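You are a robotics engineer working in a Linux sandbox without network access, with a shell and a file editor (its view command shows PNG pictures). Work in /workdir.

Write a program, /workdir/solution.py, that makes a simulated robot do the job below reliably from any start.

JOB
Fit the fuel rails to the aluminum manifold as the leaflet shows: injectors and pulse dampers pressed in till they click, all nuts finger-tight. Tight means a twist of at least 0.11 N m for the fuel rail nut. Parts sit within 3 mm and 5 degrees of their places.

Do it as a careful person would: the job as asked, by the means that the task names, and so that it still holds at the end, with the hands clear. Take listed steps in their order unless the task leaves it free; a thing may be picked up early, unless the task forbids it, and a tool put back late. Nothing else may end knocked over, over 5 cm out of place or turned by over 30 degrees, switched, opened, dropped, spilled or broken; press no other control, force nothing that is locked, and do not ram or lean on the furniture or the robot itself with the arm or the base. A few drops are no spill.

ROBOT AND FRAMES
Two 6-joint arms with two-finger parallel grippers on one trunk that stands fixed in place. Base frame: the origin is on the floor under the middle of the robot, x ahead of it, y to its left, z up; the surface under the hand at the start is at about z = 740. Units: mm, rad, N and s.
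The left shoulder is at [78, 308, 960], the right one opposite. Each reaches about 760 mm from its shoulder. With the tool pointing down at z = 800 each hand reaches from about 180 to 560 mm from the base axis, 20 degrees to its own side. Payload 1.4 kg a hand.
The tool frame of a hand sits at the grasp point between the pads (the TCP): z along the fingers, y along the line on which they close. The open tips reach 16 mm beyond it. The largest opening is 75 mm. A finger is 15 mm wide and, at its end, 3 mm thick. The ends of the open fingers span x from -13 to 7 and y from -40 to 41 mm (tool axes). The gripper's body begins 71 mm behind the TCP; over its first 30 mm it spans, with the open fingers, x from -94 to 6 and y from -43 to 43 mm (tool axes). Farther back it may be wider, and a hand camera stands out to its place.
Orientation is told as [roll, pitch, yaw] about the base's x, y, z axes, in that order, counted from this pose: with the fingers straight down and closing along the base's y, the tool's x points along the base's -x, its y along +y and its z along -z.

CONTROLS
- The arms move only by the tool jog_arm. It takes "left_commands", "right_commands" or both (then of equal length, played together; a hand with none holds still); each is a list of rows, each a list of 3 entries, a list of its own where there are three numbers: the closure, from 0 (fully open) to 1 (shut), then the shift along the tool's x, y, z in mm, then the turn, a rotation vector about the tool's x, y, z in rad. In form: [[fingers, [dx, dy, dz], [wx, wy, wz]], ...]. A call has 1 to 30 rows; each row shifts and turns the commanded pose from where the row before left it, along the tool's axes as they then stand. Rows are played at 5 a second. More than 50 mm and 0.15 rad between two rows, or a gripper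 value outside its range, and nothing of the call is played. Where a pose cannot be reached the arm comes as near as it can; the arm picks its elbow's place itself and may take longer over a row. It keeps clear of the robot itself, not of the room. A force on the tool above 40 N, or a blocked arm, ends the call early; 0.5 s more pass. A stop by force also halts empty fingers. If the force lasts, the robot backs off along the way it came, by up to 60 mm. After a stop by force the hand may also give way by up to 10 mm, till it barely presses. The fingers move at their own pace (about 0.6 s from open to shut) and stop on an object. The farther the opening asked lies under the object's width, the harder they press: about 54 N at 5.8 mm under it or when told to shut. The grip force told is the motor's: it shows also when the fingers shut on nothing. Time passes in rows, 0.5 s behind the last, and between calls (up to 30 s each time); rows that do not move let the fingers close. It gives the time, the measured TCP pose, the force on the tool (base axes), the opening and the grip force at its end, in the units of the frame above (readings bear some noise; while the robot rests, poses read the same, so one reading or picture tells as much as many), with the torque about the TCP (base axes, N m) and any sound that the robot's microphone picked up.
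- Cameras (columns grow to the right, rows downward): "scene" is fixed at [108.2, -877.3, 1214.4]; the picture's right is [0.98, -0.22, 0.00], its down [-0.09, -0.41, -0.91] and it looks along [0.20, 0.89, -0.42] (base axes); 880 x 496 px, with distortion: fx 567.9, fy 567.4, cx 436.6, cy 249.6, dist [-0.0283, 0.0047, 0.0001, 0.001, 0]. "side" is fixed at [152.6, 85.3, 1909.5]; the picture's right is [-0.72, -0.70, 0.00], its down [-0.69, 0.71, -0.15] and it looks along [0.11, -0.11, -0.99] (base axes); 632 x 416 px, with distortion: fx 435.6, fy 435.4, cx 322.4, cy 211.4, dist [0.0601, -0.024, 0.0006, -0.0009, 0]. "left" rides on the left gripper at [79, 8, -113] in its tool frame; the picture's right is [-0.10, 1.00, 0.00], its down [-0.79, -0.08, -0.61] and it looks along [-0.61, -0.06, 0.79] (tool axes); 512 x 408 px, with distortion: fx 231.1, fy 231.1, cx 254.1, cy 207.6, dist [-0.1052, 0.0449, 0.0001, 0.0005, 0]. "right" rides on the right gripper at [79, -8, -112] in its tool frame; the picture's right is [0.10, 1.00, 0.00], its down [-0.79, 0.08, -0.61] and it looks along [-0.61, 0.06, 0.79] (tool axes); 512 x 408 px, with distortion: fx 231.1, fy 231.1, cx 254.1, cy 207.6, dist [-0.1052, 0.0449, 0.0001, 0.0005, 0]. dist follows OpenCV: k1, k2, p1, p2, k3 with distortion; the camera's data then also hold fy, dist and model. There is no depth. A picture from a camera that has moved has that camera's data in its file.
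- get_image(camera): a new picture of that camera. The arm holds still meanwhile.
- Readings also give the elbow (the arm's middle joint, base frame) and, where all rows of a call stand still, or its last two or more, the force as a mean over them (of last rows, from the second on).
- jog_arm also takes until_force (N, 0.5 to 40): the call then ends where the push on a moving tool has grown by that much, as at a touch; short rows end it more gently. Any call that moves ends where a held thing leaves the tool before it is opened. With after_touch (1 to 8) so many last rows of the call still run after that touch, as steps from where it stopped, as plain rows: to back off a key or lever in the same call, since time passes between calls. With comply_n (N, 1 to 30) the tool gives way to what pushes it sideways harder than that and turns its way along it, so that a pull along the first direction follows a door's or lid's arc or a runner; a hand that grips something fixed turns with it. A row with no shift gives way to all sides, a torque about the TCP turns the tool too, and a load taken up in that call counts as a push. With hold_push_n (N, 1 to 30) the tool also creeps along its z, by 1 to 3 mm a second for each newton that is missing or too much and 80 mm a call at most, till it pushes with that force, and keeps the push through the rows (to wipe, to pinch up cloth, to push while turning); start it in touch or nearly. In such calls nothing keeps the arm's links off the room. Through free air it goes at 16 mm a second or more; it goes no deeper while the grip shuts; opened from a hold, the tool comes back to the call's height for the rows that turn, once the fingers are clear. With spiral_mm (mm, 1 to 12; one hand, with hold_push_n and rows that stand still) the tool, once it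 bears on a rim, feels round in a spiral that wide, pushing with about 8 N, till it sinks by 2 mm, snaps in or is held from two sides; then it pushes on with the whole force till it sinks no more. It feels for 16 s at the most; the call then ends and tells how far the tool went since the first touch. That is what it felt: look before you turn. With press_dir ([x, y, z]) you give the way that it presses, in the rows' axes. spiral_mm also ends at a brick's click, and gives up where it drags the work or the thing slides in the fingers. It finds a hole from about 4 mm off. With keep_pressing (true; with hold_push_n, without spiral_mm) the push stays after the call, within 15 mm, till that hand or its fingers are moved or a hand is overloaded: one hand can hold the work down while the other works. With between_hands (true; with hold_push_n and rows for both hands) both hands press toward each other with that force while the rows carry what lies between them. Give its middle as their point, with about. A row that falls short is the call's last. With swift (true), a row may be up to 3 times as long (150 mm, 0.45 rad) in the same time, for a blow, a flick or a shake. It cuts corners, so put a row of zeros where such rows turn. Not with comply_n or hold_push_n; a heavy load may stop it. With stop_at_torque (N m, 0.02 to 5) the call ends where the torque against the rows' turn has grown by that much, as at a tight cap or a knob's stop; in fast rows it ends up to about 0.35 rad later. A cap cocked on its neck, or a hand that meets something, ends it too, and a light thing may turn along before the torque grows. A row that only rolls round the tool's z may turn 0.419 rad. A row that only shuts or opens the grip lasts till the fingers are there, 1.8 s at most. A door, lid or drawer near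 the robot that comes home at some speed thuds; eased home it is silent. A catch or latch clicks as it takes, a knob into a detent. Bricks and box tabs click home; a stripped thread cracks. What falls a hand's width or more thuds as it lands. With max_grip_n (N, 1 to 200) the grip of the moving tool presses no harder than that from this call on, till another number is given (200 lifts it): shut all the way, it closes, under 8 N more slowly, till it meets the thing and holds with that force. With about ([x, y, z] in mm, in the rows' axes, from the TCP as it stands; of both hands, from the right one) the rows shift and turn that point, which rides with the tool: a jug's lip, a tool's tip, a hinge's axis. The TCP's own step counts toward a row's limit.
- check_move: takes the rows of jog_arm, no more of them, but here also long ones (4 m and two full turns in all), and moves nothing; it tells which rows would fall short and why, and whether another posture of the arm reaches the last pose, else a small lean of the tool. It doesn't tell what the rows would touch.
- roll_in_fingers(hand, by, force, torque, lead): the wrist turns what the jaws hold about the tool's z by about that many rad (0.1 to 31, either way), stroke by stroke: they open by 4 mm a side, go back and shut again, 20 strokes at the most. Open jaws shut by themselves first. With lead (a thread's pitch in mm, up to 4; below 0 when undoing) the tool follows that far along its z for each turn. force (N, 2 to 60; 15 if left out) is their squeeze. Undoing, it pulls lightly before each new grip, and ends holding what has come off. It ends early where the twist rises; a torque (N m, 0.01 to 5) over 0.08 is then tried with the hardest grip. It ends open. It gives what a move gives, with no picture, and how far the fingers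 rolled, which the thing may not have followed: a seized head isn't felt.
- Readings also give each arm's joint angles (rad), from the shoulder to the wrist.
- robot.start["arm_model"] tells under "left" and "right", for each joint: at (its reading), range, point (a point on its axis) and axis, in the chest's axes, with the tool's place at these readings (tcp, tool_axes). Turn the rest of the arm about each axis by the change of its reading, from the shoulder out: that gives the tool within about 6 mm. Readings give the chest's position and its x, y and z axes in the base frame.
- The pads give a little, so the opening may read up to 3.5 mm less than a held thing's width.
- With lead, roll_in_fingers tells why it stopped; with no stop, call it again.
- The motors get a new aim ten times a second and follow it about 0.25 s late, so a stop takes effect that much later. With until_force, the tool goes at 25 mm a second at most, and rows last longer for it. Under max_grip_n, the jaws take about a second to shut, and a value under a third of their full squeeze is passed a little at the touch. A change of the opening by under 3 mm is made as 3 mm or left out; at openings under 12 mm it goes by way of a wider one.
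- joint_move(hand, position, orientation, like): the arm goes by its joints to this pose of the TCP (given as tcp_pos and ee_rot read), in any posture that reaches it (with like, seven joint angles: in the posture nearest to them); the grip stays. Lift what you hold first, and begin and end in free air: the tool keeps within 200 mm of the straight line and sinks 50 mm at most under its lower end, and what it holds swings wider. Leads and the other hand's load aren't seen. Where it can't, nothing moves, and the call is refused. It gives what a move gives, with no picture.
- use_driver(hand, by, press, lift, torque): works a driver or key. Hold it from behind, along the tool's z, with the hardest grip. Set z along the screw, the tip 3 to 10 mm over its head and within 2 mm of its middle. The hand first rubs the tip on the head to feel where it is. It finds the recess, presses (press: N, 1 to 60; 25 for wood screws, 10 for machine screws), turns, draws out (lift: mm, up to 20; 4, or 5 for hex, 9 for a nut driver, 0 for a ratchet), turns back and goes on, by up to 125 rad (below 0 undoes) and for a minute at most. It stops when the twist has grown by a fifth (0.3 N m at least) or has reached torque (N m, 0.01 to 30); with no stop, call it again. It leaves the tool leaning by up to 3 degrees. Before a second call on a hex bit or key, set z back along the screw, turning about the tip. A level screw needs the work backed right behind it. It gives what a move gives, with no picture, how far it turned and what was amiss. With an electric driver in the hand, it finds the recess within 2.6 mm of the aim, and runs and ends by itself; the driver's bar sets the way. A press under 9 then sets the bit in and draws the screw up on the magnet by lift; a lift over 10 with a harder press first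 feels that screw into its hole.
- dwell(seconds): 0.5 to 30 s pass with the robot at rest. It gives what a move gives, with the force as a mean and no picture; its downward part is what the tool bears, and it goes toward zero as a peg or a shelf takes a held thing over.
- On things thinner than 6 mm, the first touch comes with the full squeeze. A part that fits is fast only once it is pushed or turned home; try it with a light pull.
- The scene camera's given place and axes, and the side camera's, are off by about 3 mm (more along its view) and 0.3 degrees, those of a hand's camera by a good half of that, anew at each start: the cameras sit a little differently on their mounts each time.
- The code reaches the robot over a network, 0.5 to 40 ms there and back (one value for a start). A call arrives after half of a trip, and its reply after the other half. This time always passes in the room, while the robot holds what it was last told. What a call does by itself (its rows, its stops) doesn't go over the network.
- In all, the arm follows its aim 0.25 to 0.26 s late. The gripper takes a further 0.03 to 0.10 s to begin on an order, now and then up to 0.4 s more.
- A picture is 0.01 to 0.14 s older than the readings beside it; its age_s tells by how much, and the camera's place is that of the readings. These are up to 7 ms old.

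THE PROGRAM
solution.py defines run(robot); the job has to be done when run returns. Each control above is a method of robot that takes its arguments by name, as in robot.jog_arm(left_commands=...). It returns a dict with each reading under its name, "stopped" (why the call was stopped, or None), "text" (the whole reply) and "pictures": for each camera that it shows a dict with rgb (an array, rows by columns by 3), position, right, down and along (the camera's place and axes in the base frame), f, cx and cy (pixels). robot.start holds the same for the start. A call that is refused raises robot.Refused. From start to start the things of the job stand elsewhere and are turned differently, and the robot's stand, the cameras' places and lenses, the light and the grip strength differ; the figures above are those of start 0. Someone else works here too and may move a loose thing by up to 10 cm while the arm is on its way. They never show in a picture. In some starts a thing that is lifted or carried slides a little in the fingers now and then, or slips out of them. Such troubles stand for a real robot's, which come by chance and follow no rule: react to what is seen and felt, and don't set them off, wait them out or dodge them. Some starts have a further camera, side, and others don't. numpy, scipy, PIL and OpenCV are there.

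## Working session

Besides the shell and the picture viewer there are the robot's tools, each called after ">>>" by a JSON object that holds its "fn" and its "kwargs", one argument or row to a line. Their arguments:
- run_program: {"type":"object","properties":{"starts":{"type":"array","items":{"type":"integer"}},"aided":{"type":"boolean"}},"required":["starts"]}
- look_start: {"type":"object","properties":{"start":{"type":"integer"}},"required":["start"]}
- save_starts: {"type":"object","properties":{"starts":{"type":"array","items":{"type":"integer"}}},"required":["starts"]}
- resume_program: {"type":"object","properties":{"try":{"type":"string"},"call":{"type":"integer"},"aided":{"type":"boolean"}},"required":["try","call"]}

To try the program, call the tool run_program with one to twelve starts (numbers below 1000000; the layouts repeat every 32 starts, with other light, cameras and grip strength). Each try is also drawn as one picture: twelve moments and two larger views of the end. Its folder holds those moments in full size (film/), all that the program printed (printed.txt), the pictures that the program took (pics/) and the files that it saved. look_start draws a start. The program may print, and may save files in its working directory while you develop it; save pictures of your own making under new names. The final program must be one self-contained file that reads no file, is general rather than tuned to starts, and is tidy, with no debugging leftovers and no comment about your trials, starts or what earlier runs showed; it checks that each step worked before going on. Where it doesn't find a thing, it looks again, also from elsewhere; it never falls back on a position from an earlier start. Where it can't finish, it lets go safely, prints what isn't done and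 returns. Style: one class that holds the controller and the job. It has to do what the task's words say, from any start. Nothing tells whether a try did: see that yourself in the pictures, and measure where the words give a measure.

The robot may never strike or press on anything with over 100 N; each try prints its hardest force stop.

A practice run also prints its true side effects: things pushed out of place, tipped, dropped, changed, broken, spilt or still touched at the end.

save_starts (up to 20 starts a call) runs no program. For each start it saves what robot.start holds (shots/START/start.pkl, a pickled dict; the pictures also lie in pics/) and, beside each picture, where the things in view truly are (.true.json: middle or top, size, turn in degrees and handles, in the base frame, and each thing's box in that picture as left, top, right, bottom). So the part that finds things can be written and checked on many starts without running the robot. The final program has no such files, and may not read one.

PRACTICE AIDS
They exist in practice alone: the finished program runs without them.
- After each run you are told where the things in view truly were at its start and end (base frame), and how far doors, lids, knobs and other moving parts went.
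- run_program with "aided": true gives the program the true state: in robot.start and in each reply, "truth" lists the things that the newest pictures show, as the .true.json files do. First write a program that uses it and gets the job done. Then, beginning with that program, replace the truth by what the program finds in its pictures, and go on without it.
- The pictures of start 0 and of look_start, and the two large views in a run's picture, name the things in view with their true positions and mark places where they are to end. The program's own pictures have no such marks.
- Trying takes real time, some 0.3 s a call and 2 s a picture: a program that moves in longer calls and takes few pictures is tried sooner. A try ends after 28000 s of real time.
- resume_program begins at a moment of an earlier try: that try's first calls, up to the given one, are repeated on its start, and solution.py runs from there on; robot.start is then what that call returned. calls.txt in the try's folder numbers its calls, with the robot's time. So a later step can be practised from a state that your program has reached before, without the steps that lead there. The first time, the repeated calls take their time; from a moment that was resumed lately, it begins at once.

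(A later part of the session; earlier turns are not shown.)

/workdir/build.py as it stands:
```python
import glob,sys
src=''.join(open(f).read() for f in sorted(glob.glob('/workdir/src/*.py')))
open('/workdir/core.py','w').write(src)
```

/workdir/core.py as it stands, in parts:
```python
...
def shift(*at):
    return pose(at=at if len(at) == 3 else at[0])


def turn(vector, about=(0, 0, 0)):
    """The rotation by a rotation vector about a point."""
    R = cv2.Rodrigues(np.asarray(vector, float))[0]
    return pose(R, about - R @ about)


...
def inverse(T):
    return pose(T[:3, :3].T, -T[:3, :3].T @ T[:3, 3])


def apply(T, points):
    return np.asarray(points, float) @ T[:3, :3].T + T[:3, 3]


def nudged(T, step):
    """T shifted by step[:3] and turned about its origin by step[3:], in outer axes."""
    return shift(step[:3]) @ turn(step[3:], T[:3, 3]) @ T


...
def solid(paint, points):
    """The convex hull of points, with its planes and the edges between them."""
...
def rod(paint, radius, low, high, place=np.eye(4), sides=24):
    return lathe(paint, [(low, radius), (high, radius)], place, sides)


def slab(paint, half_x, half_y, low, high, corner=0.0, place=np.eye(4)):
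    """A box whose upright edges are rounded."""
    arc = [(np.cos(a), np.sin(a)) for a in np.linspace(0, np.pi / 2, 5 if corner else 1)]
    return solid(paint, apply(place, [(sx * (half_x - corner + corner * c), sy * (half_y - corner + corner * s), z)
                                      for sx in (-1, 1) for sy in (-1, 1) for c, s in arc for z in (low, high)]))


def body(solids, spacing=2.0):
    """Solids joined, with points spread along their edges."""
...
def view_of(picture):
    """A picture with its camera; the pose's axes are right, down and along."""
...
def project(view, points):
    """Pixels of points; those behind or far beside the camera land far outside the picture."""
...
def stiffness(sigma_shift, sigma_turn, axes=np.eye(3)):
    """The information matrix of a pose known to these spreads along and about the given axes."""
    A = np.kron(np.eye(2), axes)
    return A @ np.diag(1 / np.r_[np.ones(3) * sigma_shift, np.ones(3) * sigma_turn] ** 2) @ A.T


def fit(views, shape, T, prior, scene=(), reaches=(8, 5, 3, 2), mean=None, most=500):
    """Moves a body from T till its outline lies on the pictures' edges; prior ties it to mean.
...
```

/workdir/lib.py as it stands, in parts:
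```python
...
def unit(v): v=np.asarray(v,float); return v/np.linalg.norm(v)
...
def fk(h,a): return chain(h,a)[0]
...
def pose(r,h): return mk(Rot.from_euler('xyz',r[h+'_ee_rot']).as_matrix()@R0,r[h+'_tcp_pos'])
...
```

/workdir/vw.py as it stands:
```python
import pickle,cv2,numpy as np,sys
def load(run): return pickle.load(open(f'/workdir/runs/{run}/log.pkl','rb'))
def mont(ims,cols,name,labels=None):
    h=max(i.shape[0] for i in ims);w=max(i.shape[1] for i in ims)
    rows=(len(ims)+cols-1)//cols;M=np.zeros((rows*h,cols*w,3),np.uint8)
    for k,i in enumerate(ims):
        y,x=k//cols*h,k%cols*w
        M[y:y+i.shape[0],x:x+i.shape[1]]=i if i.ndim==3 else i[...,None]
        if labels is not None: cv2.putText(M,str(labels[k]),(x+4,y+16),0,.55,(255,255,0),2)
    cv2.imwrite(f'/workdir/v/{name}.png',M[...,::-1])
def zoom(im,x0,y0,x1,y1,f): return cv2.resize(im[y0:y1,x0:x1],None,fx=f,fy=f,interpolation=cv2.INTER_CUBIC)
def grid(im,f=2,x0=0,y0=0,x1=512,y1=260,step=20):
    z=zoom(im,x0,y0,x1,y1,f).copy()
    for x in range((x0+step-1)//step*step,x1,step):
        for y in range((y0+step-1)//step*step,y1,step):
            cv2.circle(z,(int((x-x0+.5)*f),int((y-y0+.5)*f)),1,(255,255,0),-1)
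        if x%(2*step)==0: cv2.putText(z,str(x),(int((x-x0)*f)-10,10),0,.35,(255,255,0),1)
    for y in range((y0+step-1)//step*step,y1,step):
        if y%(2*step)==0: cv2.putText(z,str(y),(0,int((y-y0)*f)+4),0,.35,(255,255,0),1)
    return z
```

```bash
cd /workdir; cat grip0.py parts0.py cal2.py cal5.py solution.py
```

```text
from dev import *
import lib
ZS=[15.5,-4,-22,-44,-58,-71]
G0=dict(f=6.5,df=6,b0=-4.7,b1=-18,b2=-30,b3=-48,b4=-70,b5=-88,t0=2.7,t1=4.3,t2=8,t3=16,t4=19,t5=20,z0=15)
def fingers(p,op=75,sp=2):
    S=[]
    for s in (-1,1):
        sec=[[(x,s*(op/2+d),p.get(f'z{k}',z)) for x in (p['f']+p['df']*(15-z)/86,p[f'b{k}']) for d in (0,p[f't{k}'])] for k,z in enumerate(ZS)]
        S+=[solid('robot',a+b) for a,b in zip(sec,sec[1:])]
    return S
def hand(p,op=75):
    return body(fingers(p,op),2)
REST=body([slab('robot',51,43,-92,-68,0,shift(-39,0,0)),rod('robot',29,-200,-90,shift(-44,0,0))])
def nominal(h):
    s=lib.SIDE[h];v=view_of(dict(right=[-.0975*s,.9952,0],down=[-.7871,-.077*s,-.612],along=[-.6091,-.0597*s,.7909],position=[78.96,7.67*s,-112.27],rgb=np.zeros((4,4,3)),f=1,cx=0,cy=0));return v.pose
if __name__=='__main__':
    groups=[]
    for h in ('left','right'):
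        for i in range(32):
            s=pickle.load(open(f'shots/{i}/start.pkl','rb'));v=view_of(s['pictures'][h]);C=nominal(h);v.pose=C
            # prior about the camera's place
            A=np.eye(6);c=C[:3,3];A[:3,3:]=np.array([[0,c[2],-c[1]],[-c[2],0,c[0]],[c[1],-c[0],0]])
            v.image=v.image[:];v.size=np.array([512,262])
            groups.append(Record(views=[v],pose=np.eye(4),prior=A.T@stiffness(1.2,.003)@A*2,scene=[(REST,np.eye(4))]))
    L=load('007_start0');other=[]
    B=hand(G0)
    for i in (133,134,135,137,140,143,146,149):
        v=view_of(L[i]['pic']);v.own=[(B,inverse(nominal('left'))),(REST,inverse(nominal('left')))];T=lib.pose(L[i]['r'],'right');best=None
        for d in itertools.product((-20,0,20),(0,),(-20,0,20)):
            r=fit([v],B,shift(d)@T,stiffness(15,.06),reaches=(12,8,5,3,2))
            if best is None or r.score>best.score:best=r
        print(i,best.score,difference(best.pose,T));other.append(Record(views=[v],pose=best.pose,prior=stiffness(15,.06),scene=[]))
    P=G0
    for rep in range(3):
        for g in other: g.scene=[(REST,g.pose)]
        P=calibrate(hand,P,[k for k in G0 if k not in ('i0','i1')],groups+other*3,iters=4,reaches=(4,3,2,2))
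    pickle.dump(P,open('gripP.pkl','wb'))
    D=np.array([difference(inverse(g.pose)@g.views[0].pose,g.views[0].pose) for g in groups])*[1,1,1,57,57,57];print(D.mean(0),D.std(0),[round(g.score,2) for g in groups[::6]+other])
    B=hand(P)
    mont([draw(g.views[0],[(B,g.pose)],g.scene,3.2,(180,160,340,320)) for g in other[:6]]+[draw(g.views[0],[(B,g.pose)],g.scene,3.2,b) for g in groups[:1] for b in ((100,150,260,262),(280,150,440,262))],4,'a')
from dev import *
import core
core.BENCH=BENCH=740.
from grip0 import hand,REST,nominal
GB=hand(pickle.load(open('/workdir/gripP.pkl','rb')))
ALONG=turn(Y*np.pi/2)
def kind(shape,paint,rests,round_,area):
    rng=np.random.default_rng(0);c=np.vstack([s.corners for s in shape.solids if s.paint==PAINT[paint]]);p=rng.uniform(c.min(0),c.max(0),(6000,3))
    g=clearance(p,[(Record(**{**vars(shape),'solids':[s for s in shape.solids if s.paint==PAINT[paint]],'middles':np.array([s.middle for s in shape.solids if s.paint==PAINT[paint]]),'radii':np.array([s.radius for s in shape.solids if s.paint==PAINT[paint]])}),np.eye(4))])
    return Record(shape=shape,paint=paint,rests=[unit(r) for r in rests],round=round_,area=area,spots=p[(g<-.5)&(g>-2)][:90])
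I0=dict(r0=4.2,z1=5.5,r1=6.8,zs=8.5,rs=7.6,ws=1.3,zc=14,wc=3,rc=9.5,r2=8.4,z2=27,z3=50,rn=5.7,zo=58.5,ro=7.2,wo=1.3,rt=6,cx=20.5,cy=5.5,c0=38,c1=48,L=64)
def injector(p):
    p=Record(**p);ring=lambda z,r,w:[(z-w,r-w*.9),(z-w/2,r),(z+w/2,r),(z+w,r-w*.9)]
    return body([lathe('black',[(0,p.r0),(p.z1,p.r1),(p.zc,p.r1)]),lathe('seal',ring(p.zs,p.rs,p.ws)),rod('steel',p.rc,p.zc,p.zc+p.wc),rod('steel',p.r2,p.zc+p.wc,p.z2),
      lathe('teal',[(p.z2,p.r2),(p.z3-1,p.r2),(p.z3,p.r2-1)]),rod('teal',p.rn,p.z3,p.zo),lathe('black',ring(p.zo,p.ro,p.wo)),lathe('teal',[(p.zo,p.rt),(p.L-2,p.rt),(p.L,p.rt-2)]),
      slab('teal',(p.cx-6)/2,p.cy,p.c0,p.c1,0,shift((p.cx+6)/2,0,0))],1.5)
S0=dict(r=7.5,h=37,ri=4.8)
def spacer(p):
    p=Record(**p);return body([rod('black',p.r,0,p.h),rod('hole',p.ri,-.05,p.h+.05)],1.5)
N0=dict(rf=8,hf=1.5,hc=3,rh=7.5,h=11,ri=3.8,ch=1)
def nut(p):
    p=Record(**p);return body([lathe('brass',[(0,p.rf),(p.hf,p.rf),(p.hc,6.4)]),lathe('brass',[(1,p.rh),(p.h-p.ch,p.rh),(p.h,p.rh-p.ch)],sides=6),rod('hole',p.ri,-.05,p.h+.05)],1.)
D0=dict(r=15.5,z1=12,h=27,ch=1.5,cb=1,rs=5,r0=3.5,z0=2.5)
def damper(p):
    p=Record(**p);return body([lathe('brass',[(0,p.r0),(p.z0,p.rs),(p.z1,p.rs)]),lathe('brass',[(p.z1,p.r-p.cb),(p.z1+p.cb,p.r),(p.h-p.ch,p.r),(p.h,p.r-p.ch)],sides=32)],1.5)
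R0=dict(x0=-112,x1=122,w=9,zb=13,zt=29,cr=4,cup=10.5,sx=107,sr=8.5,sz=42,si=5.8,tw=10,ty=24,tz=26,tt=3,th=4.5,nx=-139,nr=4,nz=21,bx=-122,br=5.2)
def rail(p):
    p=Record(**p);S=[slab('red',(p.zt-p.zb)/2,p.w,p.x0,p.x1,p.cr,shift(0,0,(p.zt+p.zb)/2)@ALONG),rod('red',p.sr,p.zt-3,p.sz,shift(p.sx,0,0)),rod('hole',p.si,p.sz-.1,p.sz+.05,shift(p.sx,0,0)),
       rod('steel',p.nr,p.nx,p.x0,shift(0,0,p.nz)@ALONG),rod('steel',p.br,p.bx-1,p.bx+1,shift(0,0,p.nz)@ALONG)]
    S+=[rod('red',p.cup,0,p.zb+3,shift(x,0,0)) for x in (-90,0,90)]
    for x in (-45,45): S+=[solid('red',np.vstack([rod('red',p.tw,p.tz,p.tz+p.tt,shift(x,-p.ty,0)).corners,slab('red',p.tw,1,p.tz,p.tz+p.tt,0,shift(x,-2,0)).corners])),rod('wood',p.th,p.tz-.05,p.tz+p.tt+.05,shift(x,-p.ty,0))]
    return body(S,3)
MAKE=dict(injector=(injector,I0,'teal',[(-.19,1,-.035),(-.19,-1,-.035),Z],False,550),spacer=(spacer,S0,'black',[Z,X],True,300),nut=(nut,N0,'brass',[Z,-Z,(1,0,-.15)],True,150),damper=(damper,D0,'brass',[Z,-Z,X],True,600),rail=(rail,R0,'red',[Z],False,3000))
def kinds(PP={}): return {n:kind(m(PP.get(n,P)),*a) for n,(m,P,*a) in MAKE.items()}
def hand_view(p,h,own=True):
    v=view_of(p);v.wood=wood_tint(v);C=inverse(nominal(h));v.own=[(GB,C),(REST,C)];return v
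if __name__=='__main__':
    K=kinds();L=load('006_start0');ims=[];G={n:[] for n in K}
    for i in range(14,47):
        v=hand_view(L[i]['pic'],L[i]['cam']);items=[];t=time.time()
        for n,k in K.items():
            for u in patches(v,k):
                rs=[fit([v],k.shape,T,stiffness(12,[.08,.08,.3]),reaches=(5,3,3,2),most=300) for T in guesses(v,k,u,[740+dz for dz in (-20,0)])]
                if not rs: continue
                r=max(rs,key=lambda r:r.score)
                if r.score>.35 and r.count>15: items.append((k.shape,r.pose));G[n].append(Record(views=[v],pose=r.pose,prior=stiffness(12,[.1,.1,.3]),score=r.score,count=r.count,i=i))
        print(i,round(time.time()-t,1),[(n,round(g.score,2),round(g.count)) for n in G for g in G[n] if g.i==i])
        if i in (14,16,24,26,29,33,39,40,42,43,44,45): ims.append(draw(v,items,f=1.3,box=(0,0,512,280)))
    mont(ims,3,'a');pickle.dump(G,open('groups.pkl','wb'))
from dev import *
import lib
from scipy.optimize import least_squares
D,mount=pickle.load(open('cal7.pkl','rb'))
def grav(h,a):
    T,P,A=lib.chain(h,a)
    ms=[(1.2,(P[1]+P[2])/2,2),(1.0,(P[2]+P[3])/2,3),(.45,P[3]*.4+P[4]*.6,4),(.9,apply(T,[-40,0,-105]),6)]
    return np.array([sum(A[j]@np.cross(p-P[j],[0,0,-9.81*m]) for m,p,k in ms if k>j) for j in range(6)])/1000
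for d in D:
    d['g']=grav(d['h'],d['a']);d['e']=d['c']-d['a']
    J=lib.jac(d['h'],d['a']);d['tau']=J[:3].T@np.array(d['r'][d['h']+'_force'])/1000+J[3:].T@d['r'][d['h']+'_moment']
for h in ('left','right'):
    S=[d for d in D if d['h']==h and d['tag'] not in('close',)]
    for name,use in (('offset',[0]),('+sag',[0,1]),('+sign g',[0,1,2]),('+dir',[0,1,2,3]),('+mount',[0,1,2,3,4])):
        def f(x):
            x=x.reshape(6,6)*np.array([i in use or i==5 for i in range(6)])[:,None];TM=nudged(shift(404,38,742),x[5]*[100,100,100,1,1,1])
            return np.concatenate([difference(lib.fk(h,d['a']+x[0]+x[1]*d['g']/10+x[2]*np.tanh(d['g']/.05)+x[3]*np.tanh(d['e']/.005))@nudged(mount[h],x[4]*[100,100,100,1,1,1]),TM@d['cam'])*[1,1,1,200,200,200] for d in S]+[x[:4].ravel()*10,x[4]*50,x[5]*[10,10,20,300,300,1]])
        s=least_squares(f,np.zeros(36),loss='soft_l1');r=s.fun[:6*len(S)].reshape(-1,6)
        print(h,name,'rms',np.sqrt(np.mean(r**2,0))*[1,1,1,.286,.286,.286])
        if name in('+sag','+mount'): print((s.x.reshape(6,6)*np.array([[57.3]*6]*4+[[100]*3+[57.3]*3]*2))[use+[5]])
    E=np.array([d['e'] for d in S]);Tq=np.array([d['tau'] for d in S])
    print('cmd-err mean',np.degrees(E.mean(0)),'sd',np.degrees(E.std(0)));print('Kp',[np.polyfit(E[:,j],Tq[:,j],1).round(2).tolist() for j in range(6)],[np.corrcoef(E[:,j],Tq[:,j])[0,1].round(2) for j in range(6)])
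print(np.median([d['sd'] for d in D],0)*[1,1,1,57,57,57])
pickle.dump(D,open('cal7b.pkl','wb'))
from dev import *
import lib
from grip0 import nominal
D=pickle.load(open('cal7b.pkl','rb'))
S=[d for d in D if d['tag'] not in('close',)]
sc=90/88
def fkp(h,a,dl):
    R=lib.rz(a[0]);p=np.array([60.,300*lib.SIDE[h],960])+R@[20,0,0]
    R=R@lib.rx(dl[6]/100)@lib.ry(a[1]);p=p+R@[0,0,264+dl[0]]
    R=R@lib.rz(dl[7]/100)@lib.rx(dl[8]/100)@lib.ry(a[2]);p=p+R@[245+dl[1],0,60]
    R=R@lib.rz(dl[9]/100)@lib.rx(dl[10]/100)@lib.ry(a[3]);p=p+R@[dl[3],dl[4],-74+dl[2]]
    R=R@lib.rz(dl[11]/100)@lib.rx(a[4])@lib.rz(a[5]);return pose(R@lib.R0,p+R@[-44,0,-166.3+dl[5]])
G=dict(off=(6,10),sag=(6,20),back=(6,300),mount=(6,[60,60,60,400,400,400]),base=(6,10),tilt=(2,10),scale=(6,10),links=(6,.1),skew=(6,.3),sg=(6,300))
for use in (['off','sag','back','mount'],['off','sag','back','mount','tilt'],['off','sag','back','mount','base'],['off','sag','back','mount','scale'],['off','sag','back','mount','links'],['off','sag','back','mount','skew'],['off','sag','back','mount','scale','tilt'],list(G)):
  for h in ('left','right'):
    SS=[d for d in S if d['h']==h];am=np.mean([d['a'] for d in SS],0)
    def un(x):
        p={k:np.zeros(n) for k,(n,w) in G.items()};i=0
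        for k in use: p[k]=x[i:i+G[k][0]];i+=G[k][0]
        return p
    def f(x):
        p=un(x);TM=nudged(shift(400,50,745.5),np.r_[x[-5:-2]*100,0,0,x[-2]]);out=[];Mt=nudged(nominal(h),p['mount']*[100,100,100,1,1,1])
        B=shift(p['base'][:3]*100)@turn(p['base'][3:]*[1,1,0]+np.r_[p['tilt'],0],np.array([60,300*lib.SIDE[h],900.]))
        for d in SS:
            C=d['cam'].copy();C[:3,3]*=sc*(1+x[-1])
            out.append(difference(B@fkp(h,d['a']+p['off']+p['sag']*d['g']/10+p['back']*np.tanh(d['e']/.002)+p['scale']*(d['a']-am)+p['sg']*np.tanh(d['g']/.05),np.r_[p['links'],p['skew']])@Mt,TM@C)*[1,1,1,400,400,400])
        return np.concatenate(out+[p[k]*G[k][1] for k in use]+[x[-5:]*[100,100,60,500,300]])
    n=sum(G[k][0] for k in use)+5;x=np.zeros(n)
    for it in range(5):
        r=f(x);J=np.array([(f(x+1e-5*e)-r)/1e-5 for e in np.eye(n)]).T;w=1/np.sqrt(1+(r/(1 if it>1 else 100))**2)
        x-=np.linalg.lstsq(J*w[:,None],r*w,rcond=None)[0]
    r=f(x)[:6*len(SS)].reshape(-1,6);p=un(x)
    print(h,use[4:],'rms',np.sqrt(np.mean(r**2,0))*[1,1,1,.143,.143,.143],'man',x[-5:]*[100,100,100,57,100])
    print('    ',*[f'{k}{p[k]*(1 if k=="links" else .57 if k=="skew" else 100 if k in("base","mount","scale") else 57.3)}' for k in use if k not in('back','mount')])
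import sys; sys.path.insert(0,'/workdir')
from lib import *
def run(robot):
    sys.stdout=open('out.txt','w')
    b=Bot(robot);h='right';log=[]
    def rec(tag):
        a=ik(h,b.T(h),-.2);c=ik(h,b.cmd[h],-.2);log.append((tag,b.r['clock'],a,c,b.r[h+'_force'],b.r[h+'_moment'],b.T(h)))
        print(tag,b.r['clock'],'a',(a-a0)*1e3,'c-a',(c-a)*1e3,'F',b.r[h+'_force'],b.r[h+'_moment'],b.r[h+'_tcp_pos'])
    T=tool([420,-480,900],-.4,.5);a0=ik(h,T);b.joints(h,T,grip=1)
    rec('arrive')
    for i in range(3): b.r=robot.dwell(seconds=.5);rec('dwell')
    b.play(h,[fk(h,a0+.02*k) for k in range(1,6)]);rec('ramp')
    for i in range(3): b.r=robot.dwell(seconds=.5);rec('dwell')
    for k in range(1,16): b.play(h,[fk(h,a0+.1-.004*k)]);rec('back')
    for i in range(2): b.r=robot.dwell(seconds=1);rec('dwell')
    for k in range(1,8): b.play(h,[fk(h,a0+.04-.001*k)]);rec('fine')
    b.play(h,[fk(h,a0+.033+.04)]);rec('jump')
    for i in range(2): b.r=robot.dwell(seconds=.5);rec('dwell')
    for pitch in (.0,.7):
        b.line(h,tool([420,-480,800],-.4,pitch));a0=ik(h,b.cmd[h])
        for z in [*range(770,700,-5),*range(700,775,10)]:
            b.line(h,tool([420,-480,z],-.4,pitch),step=10,tail=1);rec(f'z{z}')
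            if b.r['stopped']: break
    pickle.dump(log,open('log.pkl','wb'))
```

View /workdir/start0/pics/000_scene.png

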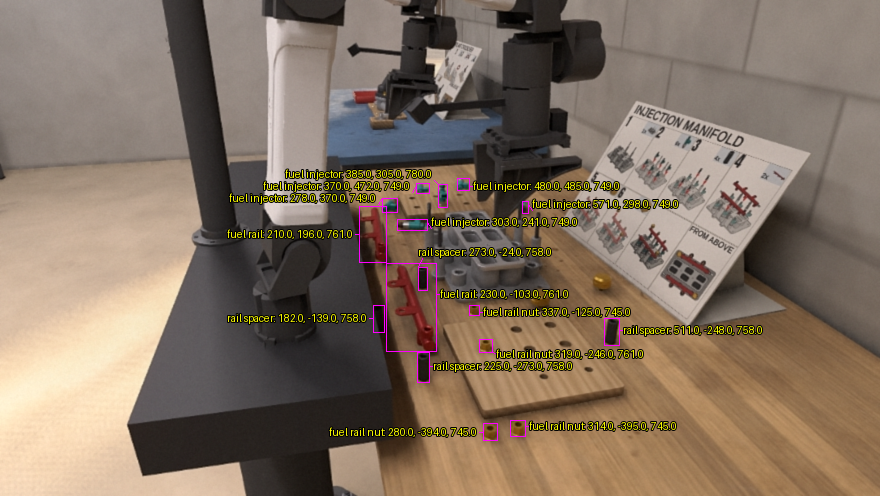

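```bash
cd /workdir; python - <<'E'
from vw import *
L=load('006_start0')
print([(i,l['cam'],l['tag']) for i,l in enumerate(L)][:16])
im=cv2.imread('start0/pics/000_side.png')[...,::-1]
import pickle
s=pickle.load(open('shots/0/start.pkl','rb'))
mont([zoom(s['pictures']['side']['rgb'],130,60,480,380,2),zoom(s['pictures']['right']['rgb'],0,0,512,408,1.4)],2,'a')
E
ls v
```

```text
[(0, 'left', 'leaf155,185'), (1, 'left', 'leaf50,60'), (2, 'left', 'leaf50,60'), (3, 'left', 'leaf155,60'), (4, 'left', 'leaf155,60'), (5, 'left', 'leaf260,60'), (6, 'right', 'leaf260,185'), (7, 'right', 'leaf260,185'), (8, 'right', 'leaf365,185'), (9, 'right', 'leaf365,185'), (10, 'right', 'leaf365,60'), (11, 'right', 'leaf365,60'), (12, 'right', 'leaf260,60'), (13, 'right', 'leaf260,60'), (14, 'left', 'injup'), (15, 'left', 'injup')]
a.png
b.png
leaf.png
m0.png
m1.png
m2.png
m3.png
```

```bash
cd /workdir; python - <<'E'
import pickle
T=pickle.load(open('truth.pkl','rb'))
print(type(T)); k=list(T)[0] if isinstance(T,dict) else 0
print(T[k] if len(str(T[k]))<3000 else str(T[k])[:3000])
E
cat tab.py
```

```text
<class 'dict'>
[{'name': 'rail spacer', 'centre': [225.0, -273.0, 758.0], 'size': [15.0, 15.0, 37.0], 'yaw': 24.0, 'tilt': 0, 'foot_top_z': [740.0, 777.0]}, {'name': 'rail spacer', 'centre': [182.0, -139.0, 758.0], 'size': [15.0, 15.0, 37.0], 'yaw': -68.0, 'tilt': 0, 'foot_top_z': [740.0, 777.0]}, {'name': 'rail spacer', 'centre': [273.0, -24.0, 758.0], 'size': [15.0, 15.0, 37.0], 'yaw': 93.0, 'tilt': 0, 'foot_top_z': [740.0, 777.0], 'box': [-7, 152, 0, 162]}, {'name': 'rail spacer', 'centre': [511.0, -248.0, 758.0], 'size': [15.0, 15.0, 37.0], 'yaw': 125.0, 'tilt': 0, 'foot_top_z': [740.0, 777.0]}, {'name': 'fuel rail', 'centre': [210.0, 196.0, 761.0], 'size': [261.0, 45.0, 42.0], 'yaw':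 -94.0, 'tilt': 0, 'foot_top_z': [740.0, 782.0], 'box': [-11, 67, 184, 120]}, {'name': 'fuel rail', 'centre': [230.0, -103.0, 761.0], 'size': [261.0, 45.0, 42.0], 'yaw': -90.0, 'tilt': 0, 'foot_top_z': [740.0, 782.0]}, {'name': 'fuel injector', 'centre': [480.0, 485.0, 749.0], 'size': [30.0, 19.0, 64.0], 'yaw': -16.0, 'tilt': 92, 'foot_top_z': [737.0, 760.0], 'box': [293, 219, 319, 236]}, {'name': 'fuel injector', 'centre': [571.0, 298.0, 749.0], 'size': [30.0, 19.0, 64.0], 'yaw': 160.0, 'tilt': 92, 'foot_top_z': [737.0, 760.0], 'box': [204, 264, 235, 278]}, {'name': 'fuel injector', 'centre': [303.0, 241.0, 749.0], 'size': [30.0, 19.0, 64.0], 'yaw': 75.0, 'tilt': 92, 'foot_top_z': [737.0, 760.0], 'box': [134, 129, 159, 172]}, {'name': 'fuel injector', 'centre': [385.0, 305.0, 780.0], 'size': [30.0, 19.0, 64.0], 'yaw': -90.0, 'tilt': 0, 'foot_top_z': [748.0, 812.0], 'box': [200, 191, 207, 211]}, {'name': 'fuel injector', 'centre': [278.0, 370.0, 749.0], 'size': [30.0, 19.0, 64.0], 'yaw': -32.0, 'tilt': 92, 'foot_top_z': [737.0, 760.0], 'box': [202, 103, 248, 131]}, {'name': 'fuel injector', 'centre': [370.0, 472.0, 749.0], 'size': [30.0, 19.0, 64.0], 'yaw': -8.0, 'tilt': 92, 'foot_top_z': [737.0, 760.0], 'box': [279, 163, 322, 184]}, {'name': 'fuel rail nut', 'centre': [280.0, -394.0, 745.0], 'size': [16.0, 16.0, 11.0], 'yaw': -89.0, 'tilt': 0, 'foot_top_z': [740.0, 751.0]}, {'name': 'fuel rail nut', 'centre': [319.0, -246.0, 761.0], 'size': [16.0, 16.0, 11.0], 'yaw': -76.0, 'tilt': 0, 'foot_top_z': [756.0, 767.0]}, {'name': 'fuel rail nut', 'centre': [314.0, -395.0, 745.0], 'size': [16.0, 16.0, 11.0], 'yaw': -66.0, 'tilt': 0, 'foot_top_z': [740.0, 751.0]}, {'name': 'fuel rail nut', 'centre': [337.0, -125.0, 745.0], 'size': [16.0, 16.0, 11.0], 'yaw': -96.0, 'tilt': 0, 'foot_top_z':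 [740.0, 751.0]}]
import json,glob,pickle,numpy as np
T={}
for i in range(32):
    th={}
    for f in glob.glob(f'shots/{i}/pics/*.true.json'):
        for t in json.load(open(f))['things']:
            th[(t['name'],tuple(t['centre']))]=t
    T[i]=list(th.values())
pickle.dump(T,open('truth.pkl','wb'))
names=set(t['name'] for i in T for t in T[i]); print(names)
print(set(k for i in T for t in T[i] for k in t))
for i in T:
    print(i, end=' ')
    for n,s in [('fuel rail','R'),('fuel injector','I'),('rail spacer','S'),('fuel rail nut','N')]:
        print(s,' '.join(f"({t['centre'][0]:.0f},{t['centre'][1]:.0f},{t['centre'][2]-740:.0f}"+(f" y{t['yaw']:.0f}" if s in 'RI' else '')+(f" t{t['tilt']}" if t['tilt'] not in (0,92) else '')+")" for t in T[i] if t['name']==n),end=' ')
    print()
```

View /workdir/v/a.png

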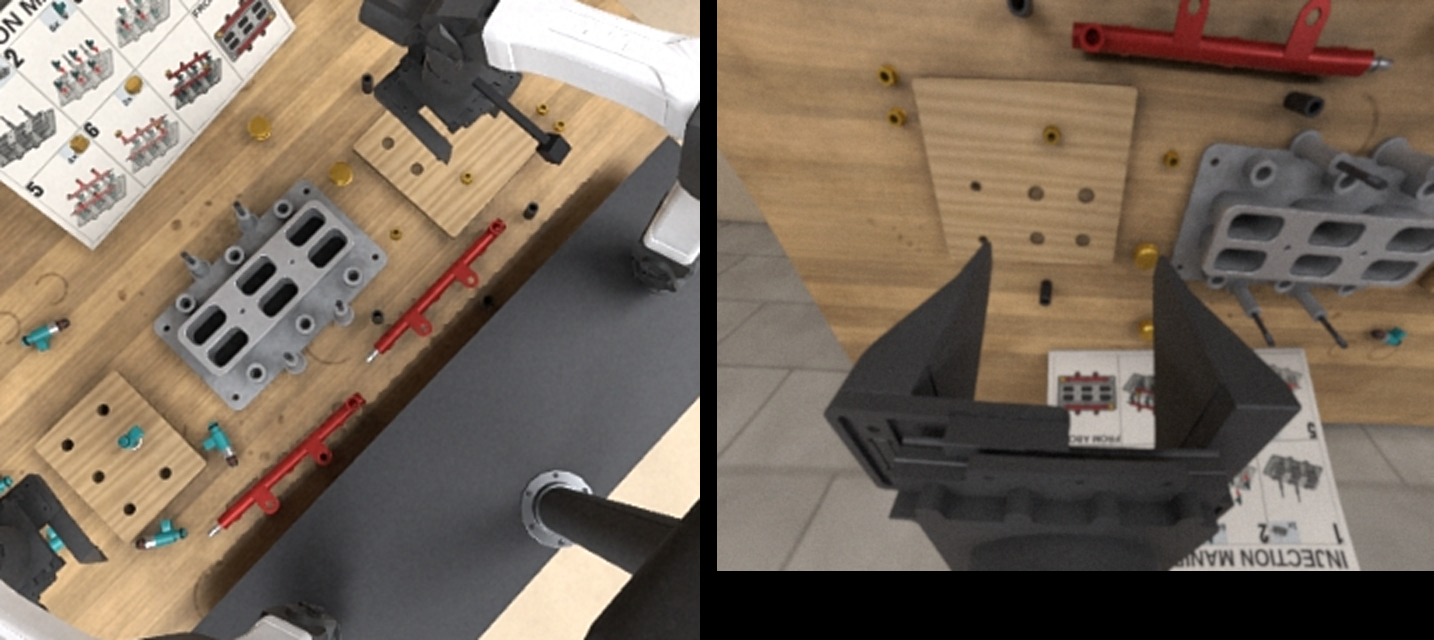

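View /workdir/v/leaf.png

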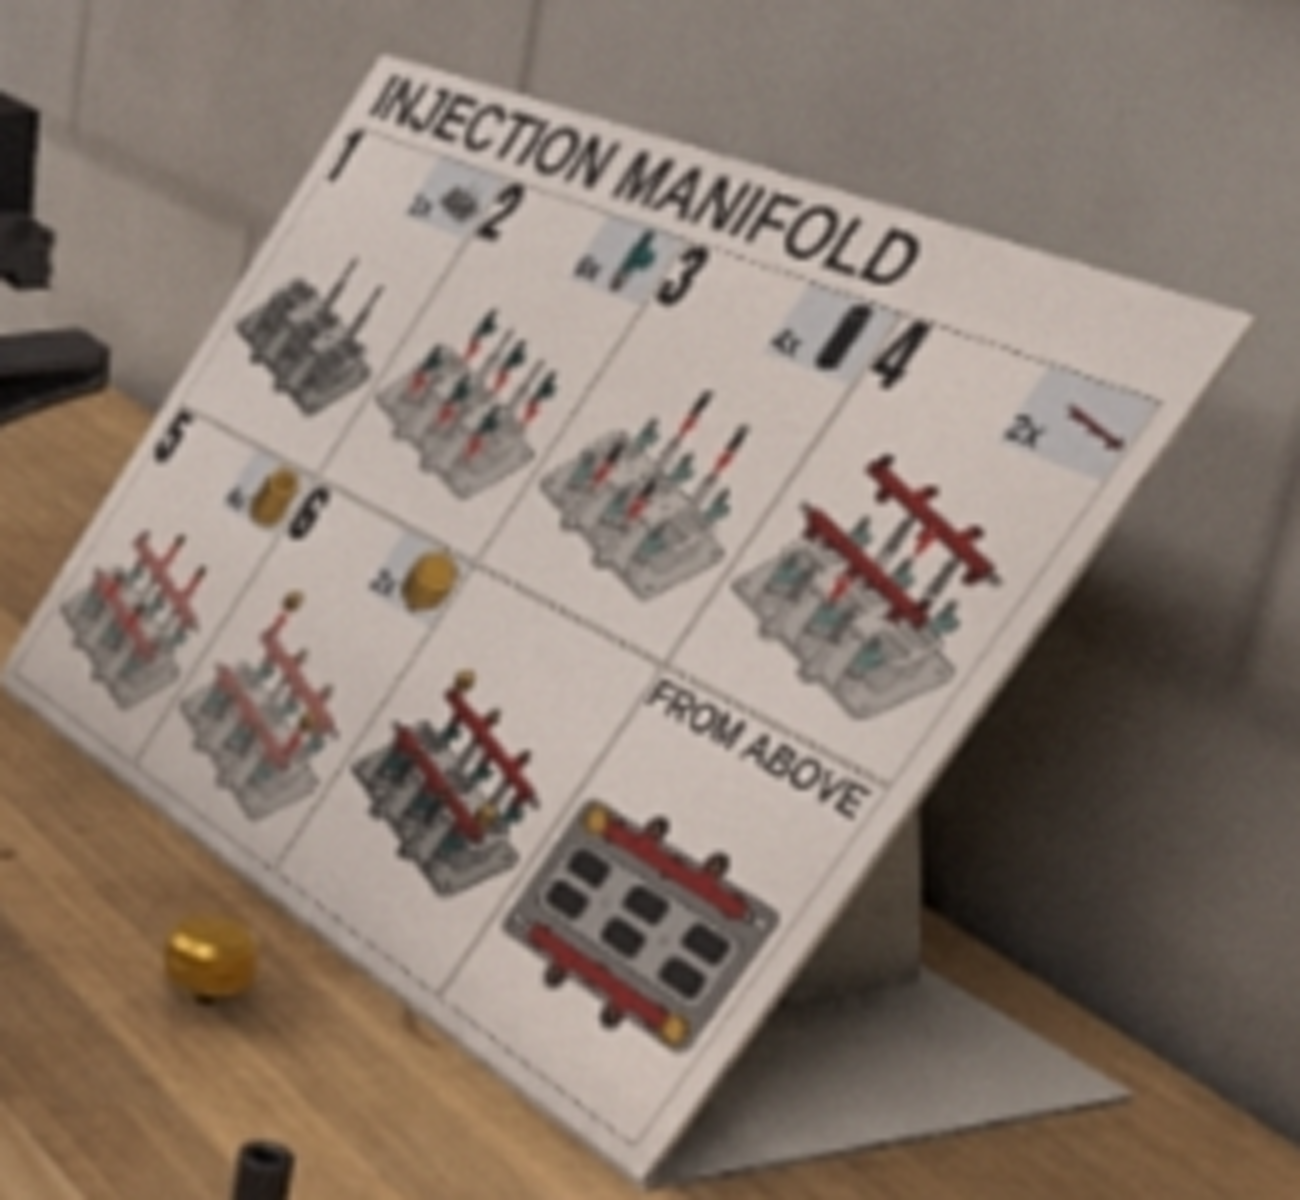

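```bash
cd /workdir; cat > src/b_arm.py <<'E'


# ---------------------------------------------------------------------------
# The arms: their geometry, the errors of their readings, and the room they take
# ---------------------------------------------------------------------------

SIDES = {"left": 1, "right": -1}
JOINTS = [(2, (0, 0, 0)), (1, (20, 0, 0)), (1, (0, 0, 264)), (1, (245, 0, 60)), (0, (0, 0, -74)), (2, (0, 0, 0))]
FINGERS_DOWN = pose(np.diag([-1.0, 1.0, -1.0]))
FLANGE = shift(-44, 0, -166.3) @ FINGERS_DOWN
LOWEST = np.array([-2.4, -1.2, -1.1, -3.0, -1.5, -2.03])
HIGHEST = np.array([2.4, 2.0, 1.4, -0.06, 1.5, 2.03])
MASSES = [(1, 1.2, (0, 0, 132)), (2, 1.0, (122, 0, 30)), (3, 0.45, (0, 0, -44)), (6, 0.9, (-40, 0, -105))]
JOINT_STIFFNESS = np.array([80.0, 80.0, 80.0, 20.0, 10.0, 5.0])
JOINT_DELAY = np.array([0.06, 0.06, 0.06, 0.15, 0.18, 0.2])
DEAD_BAND = np.array([0.005, 0.019, 0.015, 0.011, 0.010, 0.010])
WIDEST = 75.0

# How far each unknown of an arm may be off: base, joint zeros, sag per N m, play, and the camera's mount.
ARM_SPREAD = np.r_[20, 20, 10, 0.02, 0.02, 0.002, np.full(6, 0.06), 1e-5, 0.001, 0.001, 0.01, 0.01, 1e-5,
                   np.full(6, 0.002), np.full(3, 1.2), np.full(3, 0.003)]
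USUAL_ERRORS = np.r_[np.zeros(13), 0.0009, 0.0009, 0.009, 0.009, np.zeros(13)]


def spin(axis, angles):
    """Rotations about one coordinate axis, for any array of angles."""
    T = np.tile(np.eye(4), np.shape(angles) + (1, 1))
    i, j = (axis + 1) % 3, (axis + 2) % 3
    T[..., i, i] = T[..., j, j] = np.cos(angles)
    T[..., j, i] = np.sin(angles)
    T[..., i, j] = -T[..., j, i]
    return T


def shoulder(side):
    return np.array([60.0, 300.0 * side, 960.0])


def frames(side, angles):
    """The frames of the six joints and of the tool, for any array of joint angles."""
    T, chain = shift(shoulder(side)), []
    for k, (axis, offset) in enumerate(JOINTS):
        T = T @ shift(offset) @ spin(axis, angles[..., k])
        chain.append(T)
    return np.stack(chain + [T @ FLANGE], -3)


def forward(side, angles):
    return frames(side, angles)[..., 6, :, :]


def backward(side, T):
    """The joint angles for any array of tool poses; NaN where out of reach."""
    wrist = T @ inverse(FLANGE)
    x, y, z = np.moveaxis(wrist[..., :3, 3] - shoulder(side), -1, 0)
    pan = np.arctan2(y, x)
    M = spin(2, -pan) @ wrist
    pitch = np.arctan2(M[..., 0, 2], M[..., 2, 2])
    out, up = np.hypot(x, y) - 20 + 74 * np.sin(pitch), z + 74 * np.cos(pitch)
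    span = np.hypot(out, up)
    cosine = (264 ** 2 + span ** 2 - 245 ** 2 - 60 ** 2) / (2 * 264 * span)
    lift = np.arctan2(out, up) - np.arccos(np.where(np.abs(cosine) < 1, cosine, np.nan))
    slope = np.arctan2(60, 245) - np.arctan2(up - 264 * np.cos(lift), out - 264 * np.sin(lift))
    return np.stack([pan, lift, slope - lift, pitch - slope, -np.arcsin(np.clip(M[..., 1, 2], -1, 1)),
                     np.arctan2(M[..., 1, 0], M[..., 1, 1])], -1)


def slack(angles):
    """The least distance of any joint from its limits; negative where out of reach."""
    return np.nan_to_num(np.minimum(angles - LOWEST, HIGHEST - angles).min(-1), nan=-1.0)


def joint_axes(chain):
    return np.stack([chain[..., k, :3, axis] for k, (axis, _) in enumerate(JOINTS)], -2)


def torques(chain, point, force):
    """The joints' torques, in N m, from a force at a point."""
    return (joint_axes(chain) * np.cross(point[..., None, :] - chain[..., :6, :3, 3], force)).sum(-1) / 1000


def weight_torques(side, angles):
    chain = frames(side, angles)
    return sum(torques(chain, (chain[..., link, :3, :] @ np.r_[place, 1]), -9.81 * mass * Z) * (np.arange(6) <= link)
               for link, mass, place in MASSES)


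def true_base(arm, errors):
    return shift(errors[:3]) @ turn(errors[3:6], shoulder(arm.side))


def true_frames(arm, angles, pull=0.0, errors=None):
    """Where the arm truly is at these readings; pull is each motor's way of pulling, from -1 to 1."""
    errors = arm.errors if errors is None else errors
    bend = errors[6:12] + errors[12:18] * weight_torques(arm.side, angles) + errors[18:24] * pull
    return true_base(arm, errors) @ frames(arm.side, angles + bend)


def true_mount(arm, errors=None):
    return nudged(arm.mount, (arm.errors if errors is None else errors)[24:])


def readings_for(arm, T, sag=True):
    """The readings at which the tool truly has these poses."""
    angles = backward(arm.side, inverse(true_base(arm, arm.errors)) @ T) - arm.errors[6:12]
    return angles - arm.errors[12:18] * weight_torques(arm.side, angles) if sag else angles


def usual_mount(side):
    right, along = unit([-0.0975 * side, 0.9952, 0]), unit([-0.6091, -0.0597 * side, 0.7909])
    down = unit(np.cross(along, right))
    return pose(np.array([right, down, np.cross(right, down)]).T, (78.96, 7.67 * side, -112.27))


def tool_at(point, yaw=0.0, lean=0.0, roll=0.0):
    """A tool pose that leans its fingers out along a heading and is rolled about them."""
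    return shift(point) @ spin(2, yaw) @ spin(1, -np.asarray(lean)) @ spin(2, roll) @ FINGERS_DOWN


# A finger's sections from its tip back: z, front x, back x and thickness, in the tool's axes.
FINGER = np.array([(14.7, 6.6, -5.0, 2.8), (-4, 7.1, -20.0, 5.3), (-22, 7.7, -31.6, 10.2),
                   (-44, 8.3, -52.0, 18.9), (-58, 8.7, -76.0, 21.0), (-71, 9.1, -90.0, 20.0)])
PALM = body([slab("robot", 51, 43, -92, -68, place=shift(-39, 0, 0)), rod("robot", 29, -200, -90, shift(-44, 0, 0))], 8)
FINGER_SHAPES = [body([solid("robot", [(x, side * y, z) for z, *xs, thick in pair for x in xs for y in (0, thick)])
                       for pair in zip(FINGER, FINGER[1:])]) for side in (-1, 1)]


def hand_scene(T, opening):
    return [(PALM, T)] + [(shape, T @ shift(0, side * opening / 2, 0)) for side, shape in zip((-1, 1), FINGER_SHAPES)]


def hand_balls(side, opening):
    """Balls (x, y, z, radius) that fill the hand, in the tool's axes."""
    balls = []
    for z in (13.3, 9, 4, -2, -9, -17, -27, -39, -52, -64):
        front, back, thick = (np.interp(-z, -FINGER[:, 0], FINGER[:, k]) for k in (1, 2, 3))
        count = int((front - back - thick) / (thick + 1.5)) + 2
        balls += [(x, way * (opening + thick) / 2, z, thick / 2) for way in (-1, 1)
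                  for x in np.linspace(back + 0.6 * thick, front - thick / 2, count)]
    balls += [(x, y, -80, 15) for x in np.linspace(-79, 0, 4) for y in np.linspace(-31, 31, 4)]
    balls += [(-44, 0, z, 33) for z in (-110, -140, -170)]
    balls += [(x, side * x / 10, -138 + x / 5, 9) for x in (0, 20, 40, 60)] + [(83, 8 * side, -119, 20)]
    return np.array(balls)


LINK_BALLS = [(1, (0, 0, z), 45) for z in (90, 150, 210, 264)] + [
    (2, (x, 0, 60), 40) for x in (20, 75, 130, 185, 245)] + [(3, (0, 0, -40), 42), (3, (0, 0, -74), 42)]
LINK_SHAPES = [(1, body([rod("robot", 45, -30, 300, sides=8)], 99)),
               (2, body([rod("robot", 42, -30, 285, shift(0, 0, 55) @ turn(Y * np.pi / 2), 8)], 99)),
               (3, body([rod("robot", 45, -110, 30, sides=8)], 99)),
               (6, body([slab("robot", 52, 20, -145, -98, place=shift(52, 0, 0))], 99))]
TRUNK = body([slab("robot", 121, 432, 794, 857, place=shift(42, 0, 0)), rod("robot", 40, 857, 1900, shift(-53, 0, 0), 8),
              *[rod("robot", 48, 857, 1000, shift(60, y, 0), 12) for y in (-300, 300)]], 99)


def arm_balls(chain, balls):
    """Centres and radii of the hand's and the links' balls, for any array of postures."""
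    tool = chain[..., 6, :3, :]
    centres = [np.swapaxes(tool[..., :3] @ balls[:, :3].T + tool[..., 3:], -1, -2)]
    centres += [(chain[..., link, :3, :] @ np.r_[place, 1])[..., None, :] for link, place, _ in LINK_BALLS]
    return np.concatenate(centres, -2), np.r_[balls[:, 3], [radius for _, _, radius in LINK_BALLS]]
E
python - <<'E'
from dev import *
import lib
a=np.array([.2,.3,.1,-.8,.3,.5]);print(np.abs(forward(1,a)-lib.fk('left',a)).max(),backward(1,forward(1,a)),weight_torques(1,a),len(hand_balls(1,30)))
L=load('007_start0');B=body([s for sh,T in hand_scene(np.eye(4),75)[1:] for s in [solid('robot',apply(T,q.corners)) for q in sh.solids]])
ims=[]
for i in (133,135,140,146):
    v=view_of(L[i]['pic']);v.own=hand_scene(inverse(usual_mount(1)),75);T=lib.pose(L[i]['r'],'right');best=None
    for d in itertools.product((-20,0,20),(0,),(-20,0,20)):
        r=fit([v],B,shift(d)@T,stiffness(15,.06),reaches=(12,8,5,3,2))
        if best is None or r.score>best.score:best=r
    ch=best.pose@inverse(T)@frames(-1,backward(-1,T));c,r=arm_balls(ch,hand_balls(-1,75))
    im=zoom(np.clip(v.image*1.5,0,255).astype(np.uint8),0,0,512,408,1.5).copy()
    for p,q in zip(c,r):
        u=(project(v,p)+.5)*1.5;cv2.circle(im,(int(u[0]),int(u[1])),int(1.5*q*231/np.linalg.norm(p-v.pose[:3,3])),(255,255,0),1)
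    ims.append(im)
mont(ims,2,'a')
E
```

```text
0.0 [ 0.2  0.3  0.1 -0.8  0.3  0.5] [ 0.    7.28  5.02  0.5  -0.13  0.  ] 108
```

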